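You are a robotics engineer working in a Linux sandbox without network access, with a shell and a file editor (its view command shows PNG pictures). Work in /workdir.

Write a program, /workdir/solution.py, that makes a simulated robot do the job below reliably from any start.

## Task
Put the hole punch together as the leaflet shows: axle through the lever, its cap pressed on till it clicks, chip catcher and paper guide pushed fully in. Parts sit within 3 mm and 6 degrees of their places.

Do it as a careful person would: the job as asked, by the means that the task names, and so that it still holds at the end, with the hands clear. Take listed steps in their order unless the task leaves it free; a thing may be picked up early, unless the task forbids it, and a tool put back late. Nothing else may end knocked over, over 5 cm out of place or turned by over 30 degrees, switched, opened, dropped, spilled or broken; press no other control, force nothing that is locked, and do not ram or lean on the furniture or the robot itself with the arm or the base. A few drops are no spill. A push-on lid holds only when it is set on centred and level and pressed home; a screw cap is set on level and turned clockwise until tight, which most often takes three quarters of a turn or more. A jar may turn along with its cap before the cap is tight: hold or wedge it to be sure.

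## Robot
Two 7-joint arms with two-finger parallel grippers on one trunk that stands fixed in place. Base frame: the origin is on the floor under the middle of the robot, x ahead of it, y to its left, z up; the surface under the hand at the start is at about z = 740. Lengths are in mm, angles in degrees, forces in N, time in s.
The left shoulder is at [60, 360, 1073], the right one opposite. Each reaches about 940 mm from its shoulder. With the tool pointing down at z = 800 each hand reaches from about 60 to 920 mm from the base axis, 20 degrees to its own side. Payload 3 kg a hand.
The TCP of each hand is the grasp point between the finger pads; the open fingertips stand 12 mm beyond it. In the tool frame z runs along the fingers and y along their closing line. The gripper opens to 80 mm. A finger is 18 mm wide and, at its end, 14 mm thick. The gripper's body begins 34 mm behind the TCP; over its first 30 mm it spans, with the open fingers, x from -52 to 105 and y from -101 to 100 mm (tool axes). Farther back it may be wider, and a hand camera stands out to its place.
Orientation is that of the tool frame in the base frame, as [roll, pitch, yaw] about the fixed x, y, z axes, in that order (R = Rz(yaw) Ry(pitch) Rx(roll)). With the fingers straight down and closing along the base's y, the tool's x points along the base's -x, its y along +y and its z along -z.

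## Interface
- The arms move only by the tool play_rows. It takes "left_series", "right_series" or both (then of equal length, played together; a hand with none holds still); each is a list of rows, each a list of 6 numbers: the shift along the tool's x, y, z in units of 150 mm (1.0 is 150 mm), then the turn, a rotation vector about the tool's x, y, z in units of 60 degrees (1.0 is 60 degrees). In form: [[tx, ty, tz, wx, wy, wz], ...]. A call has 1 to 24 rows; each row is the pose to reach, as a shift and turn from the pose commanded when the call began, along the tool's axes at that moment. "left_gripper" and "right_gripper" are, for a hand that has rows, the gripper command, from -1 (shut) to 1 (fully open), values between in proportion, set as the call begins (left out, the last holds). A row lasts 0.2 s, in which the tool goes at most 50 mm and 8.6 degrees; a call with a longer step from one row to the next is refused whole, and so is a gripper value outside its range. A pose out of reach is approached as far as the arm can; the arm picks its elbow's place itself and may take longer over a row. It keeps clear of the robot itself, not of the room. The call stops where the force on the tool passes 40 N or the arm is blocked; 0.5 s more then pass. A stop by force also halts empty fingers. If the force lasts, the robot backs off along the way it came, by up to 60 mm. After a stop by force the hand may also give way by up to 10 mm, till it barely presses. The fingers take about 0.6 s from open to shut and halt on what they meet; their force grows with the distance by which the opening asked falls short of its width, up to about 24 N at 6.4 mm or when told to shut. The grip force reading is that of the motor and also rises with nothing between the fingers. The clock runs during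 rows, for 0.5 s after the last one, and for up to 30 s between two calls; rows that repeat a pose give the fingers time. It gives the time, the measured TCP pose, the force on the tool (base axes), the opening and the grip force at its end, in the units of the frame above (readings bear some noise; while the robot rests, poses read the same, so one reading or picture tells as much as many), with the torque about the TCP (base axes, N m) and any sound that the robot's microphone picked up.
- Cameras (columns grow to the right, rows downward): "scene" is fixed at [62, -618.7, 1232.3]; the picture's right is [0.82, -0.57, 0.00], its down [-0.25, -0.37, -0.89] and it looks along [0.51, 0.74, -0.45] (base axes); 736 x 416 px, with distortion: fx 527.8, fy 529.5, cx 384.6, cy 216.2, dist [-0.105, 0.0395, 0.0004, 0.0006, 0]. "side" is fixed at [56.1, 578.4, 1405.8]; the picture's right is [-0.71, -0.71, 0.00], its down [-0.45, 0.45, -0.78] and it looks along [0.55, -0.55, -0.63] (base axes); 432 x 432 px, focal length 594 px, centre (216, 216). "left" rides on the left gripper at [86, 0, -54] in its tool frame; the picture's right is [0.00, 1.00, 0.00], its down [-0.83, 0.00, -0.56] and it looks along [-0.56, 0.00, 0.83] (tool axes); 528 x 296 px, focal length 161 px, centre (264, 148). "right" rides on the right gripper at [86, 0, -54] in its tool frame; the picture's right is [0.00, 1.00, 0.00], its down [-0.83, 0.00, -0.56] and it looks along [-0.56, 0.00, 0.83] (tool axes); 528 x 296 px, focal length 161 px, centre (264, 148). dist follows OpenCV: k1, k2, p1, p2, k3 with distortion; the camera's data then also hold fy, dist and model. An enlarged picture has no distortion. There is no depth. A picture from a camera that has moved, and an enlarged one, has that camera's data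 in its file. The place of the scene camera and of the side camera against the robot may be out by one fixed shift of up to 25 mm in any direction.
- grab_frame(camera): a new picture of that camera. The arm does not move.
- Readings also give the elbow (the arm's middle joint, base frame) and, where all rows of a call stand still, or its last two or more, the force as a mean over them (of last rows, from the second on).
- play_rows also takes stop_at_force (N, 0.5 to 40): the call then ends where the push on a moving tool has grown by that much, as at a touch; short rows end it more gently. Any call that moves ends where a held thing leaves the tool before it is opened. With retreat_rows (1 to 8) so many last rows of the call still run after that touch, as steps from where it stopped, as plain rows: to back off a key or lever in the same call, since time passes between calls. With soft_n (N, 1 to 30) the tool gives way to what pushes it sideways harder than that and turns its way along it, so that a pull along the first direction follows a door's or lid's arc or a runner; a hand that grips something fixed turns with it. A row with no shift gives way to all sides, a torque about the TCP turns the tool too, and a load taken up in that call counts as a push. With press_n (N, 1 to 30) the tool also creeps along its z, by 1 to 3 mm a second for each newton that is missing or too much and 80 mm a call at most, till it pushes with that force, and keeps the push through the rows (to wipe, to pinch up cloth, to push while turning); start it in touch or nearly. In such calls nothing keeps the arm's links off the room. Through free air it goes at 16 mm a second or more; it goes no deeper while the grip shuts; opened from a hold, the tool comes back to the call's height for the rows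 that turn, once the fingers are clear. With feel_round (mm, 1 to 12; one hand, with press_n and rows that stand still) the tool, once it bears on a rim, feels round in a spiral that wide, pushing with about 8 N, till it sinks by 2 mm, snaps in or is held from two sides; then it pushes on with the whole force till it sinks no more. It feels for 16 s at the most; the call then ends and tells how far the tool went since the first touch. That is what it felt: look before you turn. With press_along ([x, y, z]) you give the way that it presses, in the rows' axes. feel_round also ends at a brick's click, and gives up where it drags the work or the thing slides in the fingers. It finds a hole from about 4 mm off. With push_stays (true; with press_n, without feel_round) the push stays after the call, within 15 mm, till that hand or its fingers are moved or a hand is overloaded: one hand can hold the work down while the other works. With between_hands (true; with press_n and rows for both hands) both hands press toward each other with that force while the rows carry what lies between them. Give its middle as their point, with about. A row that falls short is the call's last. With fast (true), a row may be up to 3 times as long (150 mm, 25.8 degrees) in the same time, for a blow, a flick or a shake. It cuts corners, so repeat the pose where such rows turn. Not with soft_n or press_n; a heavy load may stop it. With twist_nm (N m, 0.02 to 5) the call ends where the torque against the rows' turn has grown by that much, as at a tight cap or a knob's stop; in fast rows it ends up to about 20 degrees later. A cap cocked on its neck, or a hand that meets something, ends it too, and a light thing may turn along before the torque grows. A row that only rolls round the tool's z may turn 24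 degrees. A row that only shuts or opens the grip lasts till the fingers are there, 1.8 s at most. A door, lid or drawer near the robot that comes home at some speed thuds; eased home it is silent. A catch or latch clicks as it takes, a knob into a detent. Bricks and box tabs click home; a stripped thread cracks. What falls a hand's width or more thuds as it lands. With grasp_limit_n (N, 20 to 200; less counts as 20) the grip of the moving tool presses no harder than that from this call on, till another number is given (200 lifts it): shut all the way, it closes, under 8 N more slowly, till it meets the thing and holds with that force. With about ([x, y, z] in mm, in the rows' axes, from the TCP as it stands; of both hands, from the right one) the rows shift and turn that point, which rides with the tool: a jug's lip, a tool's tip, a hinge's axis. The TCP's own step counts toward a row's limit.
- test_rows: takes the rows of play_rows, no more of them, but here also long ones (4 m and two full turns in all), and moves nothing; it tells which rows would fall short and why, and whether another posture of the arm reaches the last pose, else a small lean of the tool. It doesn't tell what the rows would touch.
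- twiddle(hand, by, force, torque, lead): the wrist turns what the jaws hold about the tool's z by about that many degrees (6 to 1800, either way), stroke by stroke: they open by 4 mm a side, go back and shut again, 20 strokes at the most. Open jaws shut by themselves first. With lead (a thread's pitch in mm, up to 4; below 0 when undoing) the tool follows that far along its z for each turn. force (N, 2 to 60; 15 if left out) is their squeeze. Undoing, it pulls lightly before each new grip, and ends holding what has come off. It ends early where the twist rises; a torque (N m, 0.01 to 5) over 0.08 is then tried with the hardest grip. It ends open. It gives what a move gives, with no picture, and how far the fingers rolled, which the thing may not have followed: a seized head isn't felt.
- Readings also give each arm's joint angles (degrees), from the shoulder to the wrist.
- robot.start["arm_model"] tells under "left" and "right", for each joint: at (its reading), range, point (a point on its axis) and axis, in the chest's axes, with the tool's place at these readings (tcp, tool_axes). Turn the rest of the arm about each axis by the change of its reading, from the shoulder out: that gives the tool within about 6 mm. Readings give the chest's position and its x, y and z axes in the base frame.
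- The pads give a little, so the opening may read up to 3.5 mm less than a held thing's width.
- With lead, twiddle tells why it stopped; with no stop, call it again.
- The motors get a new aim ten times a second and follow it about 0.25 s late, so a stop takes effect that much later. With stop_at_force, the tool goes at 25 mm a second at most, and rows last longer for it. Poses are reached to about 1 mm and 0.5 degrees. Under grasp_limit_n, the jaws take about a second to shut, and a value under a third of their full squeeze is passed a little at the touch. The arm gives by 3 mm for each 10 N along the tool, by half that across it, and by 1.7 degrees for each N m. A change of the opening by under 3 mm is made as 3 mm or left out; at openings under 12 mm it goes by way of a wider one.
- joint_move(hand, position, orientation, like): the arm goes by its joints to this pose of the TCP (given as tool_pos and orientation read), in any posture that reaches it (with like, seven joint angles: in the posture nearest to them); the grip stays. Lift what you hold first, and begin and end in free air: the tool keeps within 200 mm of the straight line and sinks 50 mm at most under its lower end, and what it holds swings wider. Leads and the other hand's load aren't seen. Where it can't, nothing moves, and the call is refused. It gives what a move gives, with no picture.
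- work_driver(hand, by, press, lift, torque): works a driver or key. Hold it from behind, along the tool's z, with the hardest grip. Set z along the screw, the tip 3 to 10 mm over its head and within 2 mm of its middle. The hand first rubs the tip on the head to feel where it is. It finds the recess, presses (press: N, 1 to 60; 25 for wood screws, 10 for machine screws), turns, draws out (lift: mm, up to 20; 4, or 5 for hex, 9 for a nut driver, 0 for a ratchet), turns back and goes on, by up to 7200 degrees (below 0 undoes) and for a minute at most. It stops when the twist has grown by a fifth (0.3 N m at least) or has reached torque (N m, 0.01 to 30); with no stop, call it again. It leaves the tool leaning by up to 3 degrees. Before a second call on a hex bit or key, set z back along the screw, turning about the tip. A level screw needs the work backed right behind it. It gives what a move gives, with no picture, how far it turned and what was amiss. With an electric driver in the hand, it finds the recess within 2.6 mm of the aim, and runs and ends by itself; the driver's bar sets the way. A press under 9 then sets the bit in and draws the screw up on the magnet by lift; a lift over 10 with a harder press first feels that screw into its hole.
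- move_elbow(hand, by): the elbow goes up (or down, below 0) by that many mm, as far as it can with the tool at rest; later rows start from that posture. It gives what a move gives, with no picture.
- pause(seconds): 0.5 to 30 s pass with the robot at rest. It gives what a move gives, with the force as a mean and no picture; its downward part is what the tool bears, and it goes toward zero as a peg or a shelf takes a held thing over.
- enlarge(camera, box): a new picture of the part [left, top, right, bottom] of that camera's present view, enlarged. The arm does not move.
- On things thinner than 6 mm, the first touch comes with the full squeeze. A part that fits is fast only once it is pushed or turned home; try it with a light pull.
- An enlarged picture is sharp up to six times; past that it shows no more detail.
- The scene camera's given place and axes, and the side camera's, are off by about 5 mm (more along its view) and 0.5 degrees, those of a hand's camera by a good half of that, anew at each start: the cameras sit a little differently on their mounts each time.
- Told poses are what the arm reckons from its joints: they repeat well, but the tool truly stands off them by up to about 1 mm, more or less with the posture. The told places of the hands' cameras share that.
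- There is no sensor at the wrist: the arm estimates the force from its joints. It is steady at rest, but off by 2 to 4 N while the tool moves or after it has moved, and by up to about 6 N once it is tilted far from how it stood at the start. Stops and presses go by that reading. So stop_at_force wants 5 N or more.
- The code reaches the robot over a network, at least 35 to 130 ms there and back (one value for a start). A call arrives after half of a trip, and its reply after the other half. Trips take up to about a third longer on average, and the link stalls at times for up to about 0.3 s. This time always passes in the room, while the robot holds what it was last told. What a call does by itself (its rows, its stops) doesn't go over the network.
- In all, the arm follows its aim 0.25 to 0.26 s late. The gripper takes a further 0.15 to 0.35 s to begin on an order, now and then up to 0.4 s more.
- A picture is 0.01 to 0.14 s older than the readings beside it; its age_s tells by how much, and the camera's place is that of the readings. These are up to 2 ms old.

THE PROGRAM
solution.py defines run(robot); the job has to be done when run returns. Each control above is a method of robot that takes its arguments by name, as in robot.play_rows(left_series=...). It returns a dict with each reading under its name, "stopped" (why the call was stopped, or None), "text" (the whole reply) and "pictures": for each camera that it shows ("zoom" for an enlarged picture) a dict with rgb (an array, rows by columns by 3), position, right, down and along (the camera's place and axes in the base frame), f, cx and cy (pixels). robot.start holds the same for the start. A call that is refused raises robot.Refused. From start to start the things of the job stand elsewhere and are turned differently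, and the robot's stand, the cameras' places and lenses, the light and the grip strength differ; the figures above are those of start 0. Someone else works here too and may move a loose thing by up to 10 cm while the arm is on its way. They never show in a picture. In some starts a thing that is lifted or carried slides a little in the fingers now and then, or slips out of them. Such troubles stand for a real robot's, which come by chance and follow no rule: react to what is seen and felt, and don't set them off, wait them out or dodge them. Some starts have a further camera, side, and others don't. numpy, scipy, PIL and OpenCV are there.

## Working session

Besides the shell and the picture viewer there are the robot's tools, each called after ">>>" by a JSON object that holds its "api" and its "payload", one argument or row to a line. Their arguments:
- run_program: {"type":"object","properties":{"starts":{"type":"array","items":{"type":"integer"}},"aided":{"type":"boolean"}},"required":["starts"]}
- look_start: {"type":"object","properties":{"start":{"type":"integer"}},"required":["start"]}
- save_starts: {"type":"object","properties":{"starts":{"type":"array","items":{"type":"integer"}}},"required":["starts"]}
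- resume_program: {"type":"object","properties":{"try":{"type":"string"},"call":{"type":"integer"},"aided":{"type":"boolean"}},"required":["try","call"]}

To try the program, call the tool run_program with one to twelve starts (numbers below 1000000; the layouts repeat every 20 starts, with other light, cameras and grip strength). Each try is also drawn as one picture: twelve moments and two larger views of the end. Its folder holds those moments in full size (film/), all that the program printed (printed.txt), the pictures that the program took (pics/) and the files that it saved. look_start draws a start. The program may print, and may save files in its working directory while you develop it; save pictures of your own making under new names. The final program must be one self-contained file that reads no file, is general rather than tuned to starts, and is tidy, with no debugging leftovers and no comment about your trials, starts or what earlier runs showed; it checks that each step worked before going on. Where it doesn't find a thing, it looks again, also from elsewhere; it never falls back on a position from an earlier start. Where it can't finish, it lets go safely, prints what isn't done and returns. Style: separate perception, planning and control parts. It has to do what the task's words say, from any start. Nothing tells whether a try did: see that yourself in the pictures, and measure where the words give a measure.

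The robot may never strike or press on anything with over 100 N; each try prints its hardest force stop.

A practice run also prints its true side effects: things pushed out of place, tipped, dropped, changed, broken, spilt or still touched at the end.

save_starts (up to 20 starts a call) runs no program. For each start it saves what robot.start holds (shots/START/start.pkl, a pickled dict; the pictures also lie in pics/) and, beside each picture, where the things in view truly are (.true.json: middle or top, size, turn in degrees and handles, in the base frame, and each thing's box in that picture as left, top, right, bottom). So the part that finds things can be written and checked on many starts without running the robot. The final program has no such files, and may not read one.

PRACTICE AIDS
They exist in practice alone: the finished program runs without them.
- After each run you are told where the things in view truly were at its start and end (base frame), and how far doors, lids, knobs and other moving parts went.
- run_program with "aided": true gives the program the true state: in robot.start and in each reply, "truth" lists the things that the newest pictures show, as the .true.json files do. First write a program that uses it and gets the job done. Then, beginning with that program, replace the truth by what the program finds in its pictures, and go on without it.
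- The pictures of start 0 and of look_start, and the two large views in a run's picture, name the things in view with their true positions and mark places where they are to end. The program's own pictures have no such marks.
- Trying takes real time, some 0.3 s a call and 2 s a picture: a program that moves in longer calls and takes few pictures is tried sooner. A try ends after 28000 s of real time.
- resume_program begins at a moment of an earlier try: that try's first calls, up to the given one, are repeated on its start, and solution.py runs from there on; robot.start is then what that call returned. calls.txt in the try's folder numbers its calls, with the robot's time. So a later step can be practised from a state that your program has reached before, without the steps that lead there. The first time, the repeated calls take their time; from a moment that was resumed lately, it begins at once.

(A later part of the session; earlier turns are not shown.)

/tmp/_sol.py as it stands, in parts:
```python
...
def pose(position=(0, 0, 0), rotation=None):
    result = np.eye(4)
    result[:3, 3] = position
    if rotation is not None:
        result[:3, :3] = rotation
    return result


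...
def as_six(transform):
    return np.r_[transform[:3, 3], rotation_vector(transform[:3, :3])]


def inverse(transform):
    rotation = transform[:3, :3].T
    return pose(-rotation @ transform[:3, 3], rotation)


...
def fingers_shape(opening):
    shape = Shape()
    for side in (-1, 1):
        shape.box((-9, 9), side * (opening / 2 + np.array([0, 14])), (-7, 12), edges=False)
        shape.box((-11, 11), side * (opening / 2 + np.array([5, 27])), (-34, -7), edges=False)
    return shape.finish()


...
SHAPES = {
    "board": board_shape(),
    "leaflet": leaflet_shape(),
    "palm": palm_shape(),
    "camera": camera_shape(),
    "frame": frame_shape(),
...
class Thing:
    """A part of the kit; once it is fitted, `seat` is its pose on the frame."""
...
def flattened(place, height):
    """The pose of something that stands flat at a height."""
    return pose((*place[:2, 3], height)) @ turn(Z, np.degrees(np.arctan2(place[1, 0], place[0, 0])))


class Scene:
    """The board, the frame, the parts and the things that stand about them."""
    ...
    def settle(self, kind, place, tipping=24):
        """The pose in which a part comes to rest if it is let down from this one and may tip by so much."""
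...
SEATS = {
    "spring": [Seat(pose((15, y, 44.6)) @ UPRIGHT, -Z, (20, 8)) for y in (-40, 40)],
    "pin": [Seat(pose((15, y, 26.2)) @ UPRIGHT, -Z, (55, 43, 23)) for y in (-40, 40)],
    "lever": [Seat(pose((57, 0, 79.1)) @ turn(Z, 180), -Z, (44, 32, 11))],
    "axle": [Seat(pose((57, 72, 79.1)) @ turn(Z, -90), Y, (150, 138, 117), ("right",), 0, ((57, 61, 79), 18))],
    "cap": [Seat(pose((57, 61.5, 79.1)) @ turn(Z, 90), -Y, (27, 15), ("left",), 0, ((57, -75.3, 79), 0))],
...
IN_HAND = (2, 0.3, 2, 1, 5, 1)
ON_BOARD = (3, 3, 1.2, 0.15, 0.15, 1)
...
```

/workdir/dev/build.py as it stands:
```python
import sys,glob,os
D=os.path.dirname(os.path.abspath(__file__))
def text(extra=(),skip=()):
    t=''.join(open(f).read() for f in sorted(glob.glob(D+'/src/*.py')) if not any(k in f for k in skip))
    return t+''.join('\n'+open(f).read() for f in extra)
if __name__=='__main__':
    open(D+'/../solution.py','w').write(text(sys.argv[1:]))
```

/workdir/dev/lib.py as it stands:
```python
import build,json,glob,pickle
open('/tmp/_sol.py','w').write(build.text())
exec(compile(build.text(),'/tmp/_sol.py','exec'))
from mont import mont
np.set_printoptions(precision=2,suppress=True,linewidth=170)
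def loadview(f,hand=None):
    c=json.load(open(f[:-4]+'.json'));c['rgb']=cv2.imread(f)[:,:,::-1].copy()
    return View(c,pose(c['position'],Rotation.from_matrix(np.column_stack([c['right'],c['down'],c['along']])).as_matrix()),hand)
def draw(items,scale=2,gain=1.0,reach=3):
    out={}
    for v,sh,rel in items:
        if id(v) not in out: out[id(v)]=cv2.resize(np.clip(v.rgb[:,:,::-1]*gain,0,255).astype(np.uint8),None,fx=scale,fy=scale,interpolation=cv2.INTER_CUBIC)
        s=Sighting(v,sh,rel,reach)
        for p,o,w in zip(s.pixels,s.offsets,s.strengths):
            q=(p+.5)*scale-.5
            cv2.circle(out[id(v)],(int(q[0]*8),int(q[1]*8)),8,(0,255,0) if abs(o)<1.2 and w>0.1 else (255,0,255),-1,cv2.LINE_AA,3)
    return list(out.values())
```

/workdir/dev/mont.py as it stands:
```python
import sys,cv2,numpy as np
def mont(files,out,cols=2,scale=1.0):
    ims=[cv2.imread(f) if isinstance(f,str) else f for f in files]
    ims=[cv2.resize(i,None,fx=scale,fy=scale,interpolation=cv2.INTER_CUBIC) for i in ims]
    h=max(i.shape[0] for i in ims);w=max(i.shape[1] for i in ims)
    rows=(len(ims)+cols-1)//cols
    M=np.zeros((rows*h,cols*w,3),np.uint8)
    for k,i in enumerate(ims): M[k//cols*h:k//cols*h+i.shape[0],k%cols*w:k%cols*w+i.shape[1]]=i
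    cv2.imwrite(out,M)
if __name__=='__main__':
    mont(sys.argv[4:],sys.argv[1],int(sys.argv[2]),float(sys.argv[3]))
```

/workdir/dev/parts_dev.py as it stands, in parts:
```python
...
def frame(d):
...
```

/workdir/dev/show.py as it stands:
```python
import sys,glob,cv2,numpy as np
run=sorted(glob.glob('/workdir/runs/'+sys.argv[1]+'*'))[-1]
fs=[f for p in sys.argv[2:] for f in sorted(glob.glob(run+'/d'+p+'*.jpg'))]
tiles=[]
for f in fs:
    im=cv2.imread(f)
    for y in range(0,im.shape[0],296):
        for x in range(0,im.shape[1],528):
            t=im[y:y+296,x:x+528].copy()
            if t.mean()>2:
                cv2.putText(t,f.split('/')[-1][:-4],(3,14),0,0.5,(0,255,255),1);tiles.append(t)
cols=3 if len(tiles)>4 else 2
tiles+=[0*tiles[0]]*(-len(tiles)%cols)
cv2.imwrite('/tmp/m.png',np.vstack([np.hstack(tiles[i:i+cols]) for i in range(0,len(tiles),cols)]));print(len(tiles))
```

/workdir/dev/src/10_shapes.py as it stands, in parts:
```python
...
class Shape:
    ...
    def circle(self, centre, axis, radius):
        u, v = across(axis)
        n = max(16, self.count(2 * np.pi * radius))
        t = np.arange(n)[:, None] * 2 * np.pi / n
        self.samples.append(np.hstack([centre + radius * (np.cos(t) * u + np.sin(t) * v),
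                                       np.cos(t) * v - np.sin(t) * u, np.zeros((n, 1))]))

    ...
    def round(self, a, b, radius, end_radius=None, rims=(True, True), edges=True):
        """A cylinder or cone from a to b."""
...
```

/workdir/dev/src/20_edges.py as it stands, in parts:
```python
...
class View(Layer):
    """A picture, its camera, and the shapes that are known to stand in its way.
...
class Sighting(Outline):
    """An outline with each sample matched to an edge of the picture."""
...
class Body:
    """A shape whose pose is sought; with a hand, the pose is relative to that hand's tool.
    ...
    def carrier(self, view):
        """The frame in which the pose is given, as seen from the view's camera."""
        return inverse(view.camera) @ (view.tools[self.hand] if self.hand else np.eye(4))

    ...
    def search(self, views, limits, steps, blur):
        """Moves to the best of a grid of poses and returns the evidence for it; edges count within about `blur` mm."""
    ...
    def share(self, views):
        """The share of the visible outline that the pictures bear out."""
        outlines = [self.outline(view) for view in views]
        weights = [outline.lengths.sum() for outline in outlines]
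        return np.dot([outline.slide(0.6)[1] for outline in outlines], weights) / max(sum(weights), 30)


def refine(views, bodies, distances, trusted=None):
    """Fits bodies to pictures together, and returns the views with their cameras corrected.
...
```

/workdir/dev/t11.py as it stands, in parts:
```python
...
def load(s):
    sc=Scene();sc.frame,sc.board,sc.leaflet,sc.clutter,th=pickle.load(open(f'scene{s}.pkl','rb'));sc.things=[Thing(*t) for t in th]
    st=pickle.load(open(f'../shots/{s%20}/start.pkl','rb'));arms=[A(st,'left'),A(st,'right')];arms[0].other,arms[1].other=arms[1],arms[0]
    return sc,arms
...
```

View /workdir/start0/pics/000_scene.png

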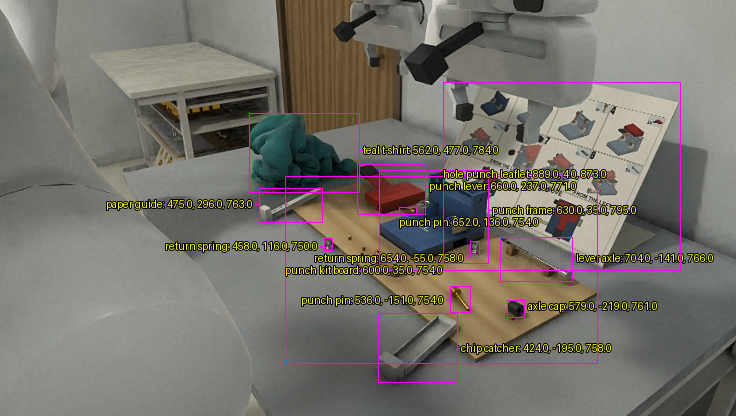

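```bash
cd /workdir; ls runs; ls runs/012_start2 | head -80; cat runs/012_start2/trace.txt | cut -c1-230 | head -120; ls runs/001*/pics | head -30
```

```text
002_start1
003_start0
004_start0
005_start0
006_start0
007_start0
008_start0
009_start22
009_start23
009_start25
009_start26
009_start32
009_start34
009_start35
009_start36
009_start37
009_start38
010_start5
011_start1
012_start1
012_start11
012_start17
012_start2
calls.txt
d045_inspect_spring.jpg
d049_spring.jpg
d063_spring.jpg
d071_spring.jpg
d084_inspect_spring.jpg
d088_spring.jpg
d101_spring.jpg
d108_spring.jpg
d120_inspect_pin.jpg
d125_pin.jpg
d139_pin.jpg
d147_pin.jpg
d155_pin.jpg
d167_inspect_pin.jpg
d173_pin.jpg
d185_pin.jpg
d193_pin.jpg
d201_pin.jpg
d213_inspect_lever.jpg
d238_inspect_lever.jpg
d263_inspect_lever.jpg
d266_lever.jpg
film
film.png
p045_plan.pkl
p084_plan.pkl
p120_plan.pkl
p167_plan.pkl
p263_plan.pkl
pics
printed.txt
solution.py
trace.txt
v045_inspect.pkl
v063_measure.pkl
v071_measure.pkl
v084_inspect.pkl
v101_measure.pkl
v108_measure.pkl
v120_inspect.pkl
v139_measure.pkl
v147_measure.pkl
v155_measure.pkl
v167_inspect.pkl
v185_measure.pkl
v193_measure.pkl
v201_measure.pkl
v213_inspect.pkl
v238_inspect.pkl
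v263_inspect.pkl
[8|8] mount left [ 2.3   1.23  2.49  0.05  0.05 -0.16]
[16|18] mount right [ 2.87  0.71  3.52  0.05  0.07 -0.11]
[38|40]   share frame 0.48 [630.51  34.17 747.95  -0.02   0.02  -0.24]
[38|72] survey [630.51  34.17 747.95   0.     0.    -0.24] lever[660 235 770] 0.54 catcher[ 464 -140  760] 0.35 guide[505 306 762] 0.48 axle[ 705 -143  767] 0.36 pin[462  33 750] 0.52 pin[436 -23 748] 0.47 cap[ 579 -221  762] 0.47
[41|95]   face left [553 146 847] lean17@-19 yaw160
[44|104]   face left [556 144 849] lean28@-19 yaw-20
[45|105] inspect spring True [588.85 133.05 756.49] axis [ 0.01 -0.01  1.  ] share 0.58
[45|109] plan spring right 0.6 [589 133 764] lean11@-92 yaw90 -> [645  -6 810] lean11@18 yaw-162 g[17.75  0.    0.  ] short 0
[49|122]   share spring 0.36 [590.72 134.89 746.74 -69.16 -68.73 -69.25]
[54|127]   shut right 13.6 31.6
[59|145]   call left {} stopped: None ['left hand out of reach, approached as far as the arm can: row 11 (row 11: the arm would meet the other arm; short by 31.0 mm and 3.0 degrees)'] [490.9  77.5 987.6] F [-2.3 -0.1  1.2] Fo [-2.
[59|145]    angles [ 41.3  -5.5  -9.5 147.1 -22.6  15.5  32. ] [   3.5   43.2   29.8  102.2  -40.6   33.6 -140.7] gap 52.242199597172714
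[59|145]   face left [491  78 988] lean25@-19 yaw-20
[62|155]   face left [724 132 980] lean28@-120 yaw-120
[63|156]   share frame 0.37 [630.19  34.06 748.6    0.09   0.07  -0.27]
[63|156]   share spring 0.26 in hand [-3.36  0.19 15.87  0.32 -0.01 -0.95]
[63|157] measure dframe [-0.32 -0.1   0.65  0.09  0.07 -0.04] dload [ 2.27  0.05 -0.96 -0.44 -7.26 -0.09] part [ 15.18 -40.14  66.06   0.12   0.05   0.99]
[66|161]   reach left [-0.21 -0.18 -0.56  0.04 -0.28 -0.34] F [-1.3  2.2  0.5]
[69|166]   reach left [ 0.52  0.08 -0.32 -0.07 -0.28 -0.02] F [-0.8  0.6  1.1]
[71|168]   share frame 0.40 [630.15  34.11 748.84   0.08   0.07  -0.28]
[71|168]   share spring 0.28 in hand [-3.01  0.3  14.69  0.28 -0.01 -0.96]
[71|168] measure dframe [-0.04  0.05  0.24 -0.01  0.   -0.  ] dload [-0.32  0.11 -1.31 -0.01  2.41  0.03] part [ 15.37 -40.18  54.04  -0.04  -0.01   1.  ]
[75|173]   call right {'stop_at_force': 7} stopped: stopped in row 4 (right hand): the force on the tool changed by as much as was asked; the commanded pose now lies on the row's line, as far along as the tool got [] [643.9  -6.3 
[80|187]   face left [634 141 848] lean17@-20 yaw160
[83|195]   face left [636 141 849] lean28@-20 yaw-20
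[84|197] inspect spring True [669.   129.81 756.48] axis [-0.   -0.01  1.  ] share 0.44
[84|202] plan spring left 0.9 [669 134 767] lean10@-90 yaw90 -> [642  75 812] lean11@-18 yaw162 g[19.75  0.    4.  ] short 0
[88|213]   share spring 0.27 [669.27 132.84 746.73 -68.68 -68.72 -69.69]
[92|218]   shut left 13.6 31.0
[98|243]   face right [672 -82 980] lean28@100 yaw100
[100|248]   face right [724 -63 980] lean28@120 yaw120
[101|249]   share frame 0.38 [628.63  34.82 748.16   0.02   0.08  -0.32]
[101|249]   share spring 0.36 in hand [ 2.82  0.03 18.15  0.21  0.01 -0.98]
[101|249] measure dframe [-1.52  0.7   0.21  0.02  0.08 -0.05] dload [ 3.02  0.26 -2.    0.64 -0.79  0.41] part [18.53 38.52 66.48  0.01 -0.02  1.  ]
[104|253]   reach left [ 0.58 -0.52 -0.16  0.12  0.05  0.01] F [ 0.7 -0.1  1.2]
[108|258]   share frame 0.38 [628.56  34.79 748.03   0.03   0.09  -0.34]
[108|258]   share spring 0.25 in hand [ 1.48  0.37 17.34  0.29  0.01 -0.96]
[108|258] measure dframe [-0.07 -0.02 -0.13  0.01  0.01 -0.01] dload [ 0.27  0.22 -0.99 -0.32 -5.05  0.25] part [13.14 40.11 53.21  0.08 -0.02  1.  ]
[111|263]   reach left [-0.56 -0.14  0.65 -0.04 -0.08  0.04] F [ 1.2 -1.4  1.5]
[116|275]   face left [447  33 848] lean2@2 yaw180
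[119|283]   face left [452  28 849] lean13@20 yaw20
[120|285] inspect pin True [462.5   32.85 749.8 ] axis [-0.88  0.46 -0.1 ] share 0.51
[120|287] plan pin right 3.0 [441  44 757] lean50@-28 yaw152 -> [635  75 821] lean45@-0 yaw-0 g[47.1  0.   9. ] short 0
[125|300]   share pin 0.49 [484.7   21.78 752.07  -7.27   1.77 152.48]
[129|304]   reach left [ 0.23 -0.6  -0.59 -0.35 -0.16 -0.04] F [-1.3  2.  -0.5]
[130|306]   shut right 14.4 30.7
[136|327]   face left [ 688   59 1052] lean2@-31 yaw160
[138|336]   face left [671 230 998] lean28@-100 yaw-100
[139|338]   share frame 0.40 [630.76  34.29 748.89   0.09  -0.07  -0.25]
[139|338]   share pin 0.41 in hand [27.38  0.79 39.07 -0.72 -0.01 -0.7 ]
[139|338] measure dframe [ 2.19 -0.49  0.94  0.09 -0.07  0.08] dload [-0.09  0.08 -0.23 -0.69  0.77  0.51] part [12.05 40.64 80.23  0.02 -0.02  1.  ]
[147|346]   share frame 0.41 [630.8   34.08 748.97   0.09  -0.12  -0.28]
[147|346]   share pin 0.36 in hand [27.22  0.61 39.75 -0.7  -0.01 -0.72]
[147|346] measure dframe [ 0.05 -0.21  0.08  0.   -0.05 -0.03] dload [ 0.91  0.03 -0.05  0.15 -1.55 -0.23] part [15.85 40.02 68.62 -0.03  0.01  1.  ]
[153|355]   reach left [ 0.07 -0.89 -0.45 -0.12 -0.05  0.26] F [-1.   1.5 -0.1]
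[155|357]   share frame 0.39 [630.63  34.26 749.18   0.12  -0.03  -0.34]
[155|357]   share pin 0.29 in hand [27.93  0.62 38.74 -0.72 -0.01 -0.7 ]
[155|357] measure dframe [-0.17  0.18  0.21  0.03  0.09 -0.06] dload [-0.46  0.02 -0.18 -0.01  1.71 -0.03] part [13.51 39.19 49.5   0.03 -0.    1.  ]
[159|364]   call right {'stop_at_force': 7} stopped: stopped in row 5 (right hand): the force on the tool changed by as much as was asked; the commanded pose now lies on the row's line, as far along as the tool got [] [636.9  74.8
[163|372]   face right [450 -26 847] lean2@163 yaw-20
[166|378]   face right [473 -23 840] lean28@179 yaw180
[167|380] inspect pin True [435.7  -23.26 746.99] axis [-0.5  -0.85  0.13] share 0.52
[167|380] plan pin left 1.9 [426 -41 757] lean49@59 yaw-121 -> [639  -4 819] lean34@-18 yaw-18 g[45.1  0.   7. ] short 0
[173|390]   share pin 0.54 [ 446.1    -2.79  743.94   -7.63   -4.39 -119.99]
[177|393]   shut left 14.4 30.6
[182|405]   face right [ 726  -74 1030] lean13@140 yaw140
[184|408]   face right [ 618 -162  997] lean28@81 yaw80
[185|409]   share frame 0.35 [630.26  34.4  748.65  -0.01   0.03  -0.36]
[185|410]   share pin 0.39 in hand [18.39  0.12 41.78 -0.56 -0.   -0.83]
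[185|410] measure dframe [-0.37  0.13  0.7  -0.01  0.03 -0.02] dload [-1.09  0.06  0.51 -0.1   0.34 -0.03] part [ 16.44 -40.55  80.02   0.    -0.     1.  ]
[193|416]   share frame 0.35 [630.17  34.51 748.45   0.07   0.05  -0.29]
[193|416]   share pin 0.41 in hand [18.12  0.07 41.92 -0.55 -0.   -0.84]
[193|416] measure dframe [-0.1   0.11 -0.2   0.07  0.02  0.08] dload [ 0.3  -0.08 -0.1   0.02 -0.77  0.14] part [ 15.25 -39.96  69.11  -0.01   0.     1.  ]
[201|424]   share frame 0.35 [630.45  34.75 748.72   0.08   0.03  -0.34]
[201|424]   share pin 0.41 in hand [18.53  0.2  41.98 -0.56 -0.01 -0.83]
[201|424] measure dframe [ 0.28  0.24  0.27  0.02 -0.02 -0.05] dload [-0.08 -0.03  0.27 -0.16  0.68  0.16] part [ 14.91 -40.35  48.82   0.01  -0.     1.  ]
[204|429]   reach left [ 0.07  0.72  1.06  0.02 -0.26 -0.07] F [ 1.1 -1.9  1. ]
[209|443]   face left [675 235 867] lean2@-175 yaw-0
[212|451]   face left [672 234 869] lean13@180 yaw180
[213|453] inspect lever False [663.2  234.15 762.15] axis [ 0.04  1.   -0.03] share 0.24
[232|477]   share frame 0.34 [628.93  34.05 747.86   0.01   0.02  -0.2 ]
[232|489] survey [628.93  34.05 747.95   0.     0.    -0.2 ] lever[660 235 770] 0.53 catcher[ 464 -140  761] 0.35 guide[505 305 762] 0.45 axle[ 705 -142  766] 0.35 cap[ 579 -220  762] 0.44
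[234|503]   face left [676 235 868] lean2@-177 yaw-0
[237|510]   face left [671 235 868] lean13@-179 yaw-180
[238|511] inspect lever False [666.52 235.07 760.12] axis [ 0.01  1.   -0.01] share 0.23
[257|533]   share frame 0.34 [628.85  34.02 747.81   0.02   0.02  -0.22]
[257|546] survey [628.85  34.02 747.95   0.     0.    -0.22] lever[660 235 770] 0.52 catcher[ 464 -140  761] 0.36 guide[504 306 762] 0.49 axle[ 705 -143  766] 0.35 cap[ 579 -221  762] 0.50
[259|559]   face left [674 235 868] lean2@-177 yaw0
[262|567]   face left [672 235 868] lean13@-179 yaw-180
[263|568] inspect lever True [662.92 234.2  763.62] axis [ 0.03  1.   -0.05] share 0.30
[263|568] plan lever left 0.6 [663 239 766] lean4@-134 yaw-92 -> [618  34 839] lean0@-0 yaw-0 g[68.16  0.   12.12] short 0
[266|574]   share lever 0.25 [655.9  165.16 756.8   -0.16   4.08  87.79]
[268|577]   call left {'stop_at_force': 8} stopped: stopped in row 2 (left hand): the force on the tool changed by as much as was asked; the commanded pose now lies on the row's line, as far along as the tool got [] [660.8 233.8 7
[268|577]   reach left [ -0.81   1.01 -19.44  -0.27  -0.15  -0.21] F [1.  0.8 1.9]
[268|577] SETBACK the fingers met something at the lever
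[268|577] Traceback (most recent call last):
  File "solution.py", line 1951, in run
    try: _run(robot)
         ~~~~^^^^^^^
  File "solution.py", line 1871, in run
    assembly.fit(kind)
    ~~~~~~~~~~~~^^^^^^
  File "solution.py", line 1860, in fit
    self.pick(thing, plan)
    ~~~~~~~~~^^^^^^^^^^^^^
  File "solution.py", line 1764, in pick
    raise Setback(f"the fingers met something at the {thing.kind}")
<run_path>.Setback: the fingers met something at the lever
ls: cannot access 'runs/001*/pics': No such file or directory
```

```bash
cd /workdir/dev; python3 show.py 012_start2 213 263 266; cat ../runs/012_start2/printed.txt | head -30
```

```text
6
```

View /tmp/m.png

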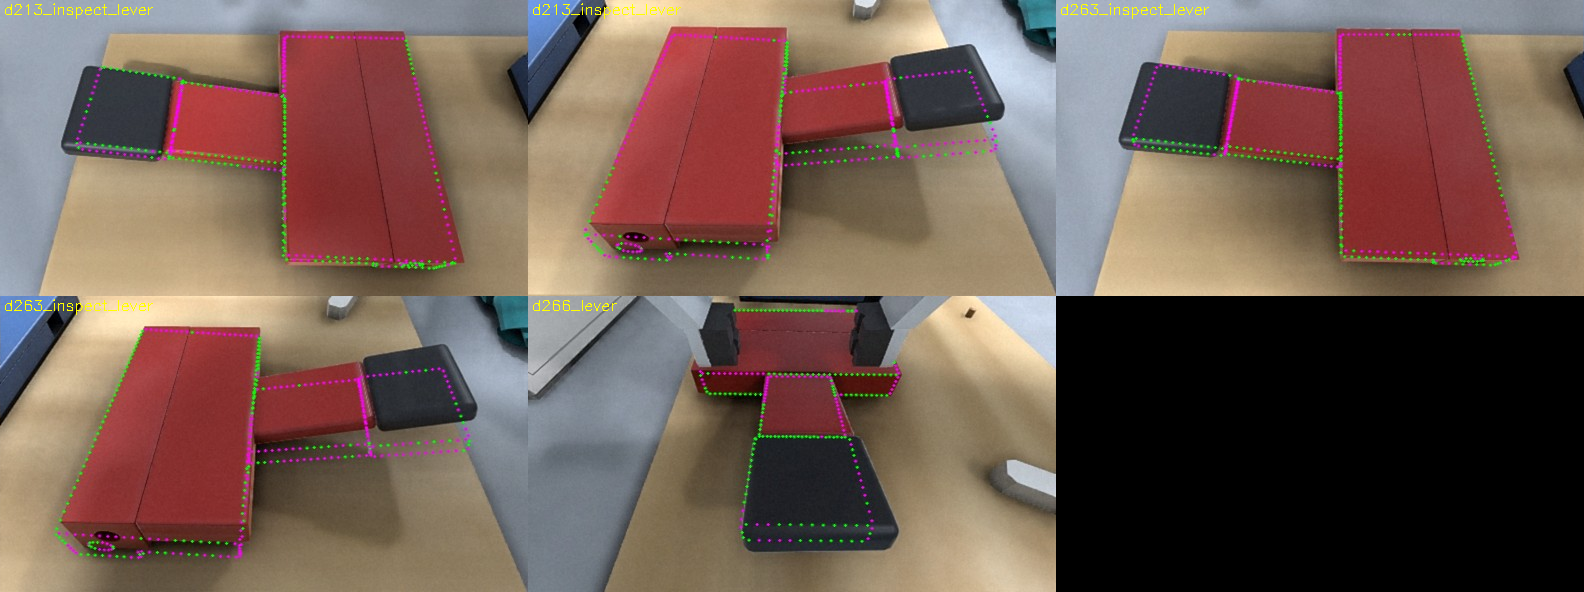

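```bash
cd /workdir/dev; cat > ld.py <<'E'
from lib import *
def mkscene(t):
    sc=Scene();sc.frame,sc.board,sc.leaflet,sc.clutter,th=t
    for k,p,s in th:
        x=Thing(k,p);sc.things.append(x)
        if s: x.seat=min((q.pose for q in SEATS[k]),key=lambda q:np.linalg.norm((sc.frame@q)[:3,3]-p[:3,3]))
    return sc
def mkviews(vs):
    return [View(v,v['camera'],v['tools'],v['station'],[(SHAPES[k] if isinstance(k,str) else fingers_shape(round(k)),p) for k,p in v['blockers']]) for v in vs]
def rl(run,name):
    f=sorted(glob.glob('/workdir/runs/'+run+'*/'+name+'*.pkl'))[-1];return pickle.load(open(f,'rb'))
def show(views,bodies,name='/tmp/m.png',cols=3):
    ims=[]
    for v in views:
        im=np.clip(v.rgb[:,:,::-1]*min(2.0,120/v.rgb.mean()),0,255).astype(np.uint8).copy()
        for b in bodies:
            s=Sighting(v,b.shape,b.carrier(v)@b.pose,0.3)
            for p,o,w in zip(s.pixels,s.offsets,s.strengths):
                cv2.circle(im,(int(p[0]*8),int(p[1]*8)),7,(0,255,0) if abs(o)<1.3 and w>0.1 else (255,0,255),-1,cv2.LINE_AA,3)
        ims.append(cv2.resize(im,(528,296))[::-1,::-1])
    return ims
def sheet(ims,cols=3,name='/tmp/m.png'):
    ims=list(ims)+[0*ims[0]]*(-len(ims)%cols)
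    cv2.imwrite(name,np.vstack([np.hstack(ims[i:i+cols]) for i in range(0,len(ims),cols)]))
E
cat > t13.py <<'E'
from ld import *
d=rl('012_start2','v213');sc=mkscene(d['scene']);V=mkviews(d['views'])
print(as_six(sc.board),as_six(sc.frame));print(as_six(d['before']),as_six(d['after']))
print(as_six(sc.settle('lever',flattened(d['before'],790))),as_six(sc.settle('lever',flattened(d['before'],790),0)))
b=Body(SHAPES['lever'],d['before'],(3,3,2,3,3,3));b.search(V,(4,4,4,0,0,0),np.full(6,2),2)
W=refine(V,[b],(3,2,1.5,1,.7),V[0].station);print(as_six(b.pose),b.share(W));sheet(show(W,[b]),2)
E
export OMP_NUM_THREADS=1 OPENBLAS_NUM_THREADS=1; python3 t13.py
```

```text
[600.36  34.15 747.95   0.     0.    -0.26] [630.45  34.75 747.95   0.     0.    -0.34]
[660.17 171.78 759.27   0.08  -0.75  89.71] [660.33 170.64 754.23  -0.72   2.03  87.51]
[660.17 171.8  760.84  -1.57   1.57  89.71] [660.17 171.78 759.95   0.     0.    89.72]
[659.36 172.38 760.31   0.32   0.05  89.51] 0.4911805390351291
```

View /tmp/m.png

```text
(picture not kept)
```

```bash
cd /workdir/dev; cat > t14.py <<'E'
from ld import *
ims=[]
for f in sorted(glob.glob('/workdir/runs/012*/v*_measure.pkl')):
    d=pickle.load(open(f,'rb'))
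    if d['part']!='spring' or len(d['views'])<3: continue
    V=mkviews(d['views']);fr=Body(SHAPES['frame'],d['frame'],ON_BOARD)
    fr.search(V,(9,9,0,0,0,3),np.full(6,1.5),1.5);V=refine(V,[fr],(3,2,1.2),d['trusted'])
    b=Body(SHAPES['spring'],d['load'],IN_HAND,d['hand'])
    e0=b.search(V,np.zeros(6),np.ones(6),1.2);ims+=show(V,[b])
    out=[]
    for lim in ((6,0,6,0,12,0),(6,0,6,0,0,0),(2,0,2,0,0,0)):
        b.pose=d['load'];e=b.search(V,lim,(1,1,1,1,4,1),1.2);out.append('%.1f %s'%(e,as_six(b.pose@inverse(d['load']))[[0,2,4]]))
    print(f[14:],'%.1f'%e0,*out,sep=' | ')
sheet(ims[:12])
E
export OMP_NUM_THREADS=1 OPENBLAS_NUM_THREADS=1; python3 t14.py
```

```text
012_start1/v060_measure.pkl | 20.7 | 34.3 [-4. -5.  0.] | 33.6 [-4. -5.  0.] | 28.8 [1. 1. 0.]
012_start11/v062_measure.pkl | 31.6 | 40.2 [ 1. -2.  0.] | 40.2 [ 1. -2.  0.] | 40.2 [ 1. -2.  0.]
012_start11/v098_measure.pkl | 31.2 | 53.9 [ 4. -2. -4.] | 52.8 [ 4. -2.  0.] | 40.4 [ 2. -1.  0.]
012_start17/v060_measure.pkl | 22.4 | 51.8 [ 4. -4.  0.] | 51.7 [ 4. -4.  0.] | 35.8 [-1. -2.  0.]
012_start17/v101_measure.pkl | 33.2 | 48.8 [ 1. -3.  0.] | 48.8 [ 1. -3.  0.] | 47.0 [ 1. -2.  0.]
012_start2/v063_measure.pkl | 45.6 | 64.8 [ 2. -2.  0.] | 64.8 [ 2. -2.  0.] | 64.8 [ 2. -2.  0.]
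012_start2/v101_measure.pkl | 39.8 | 89.3 [ 3. -2.  0.] | 89.3 [ 3. -2.  0.] | 83.3 [ 2. -1.  0.]
```

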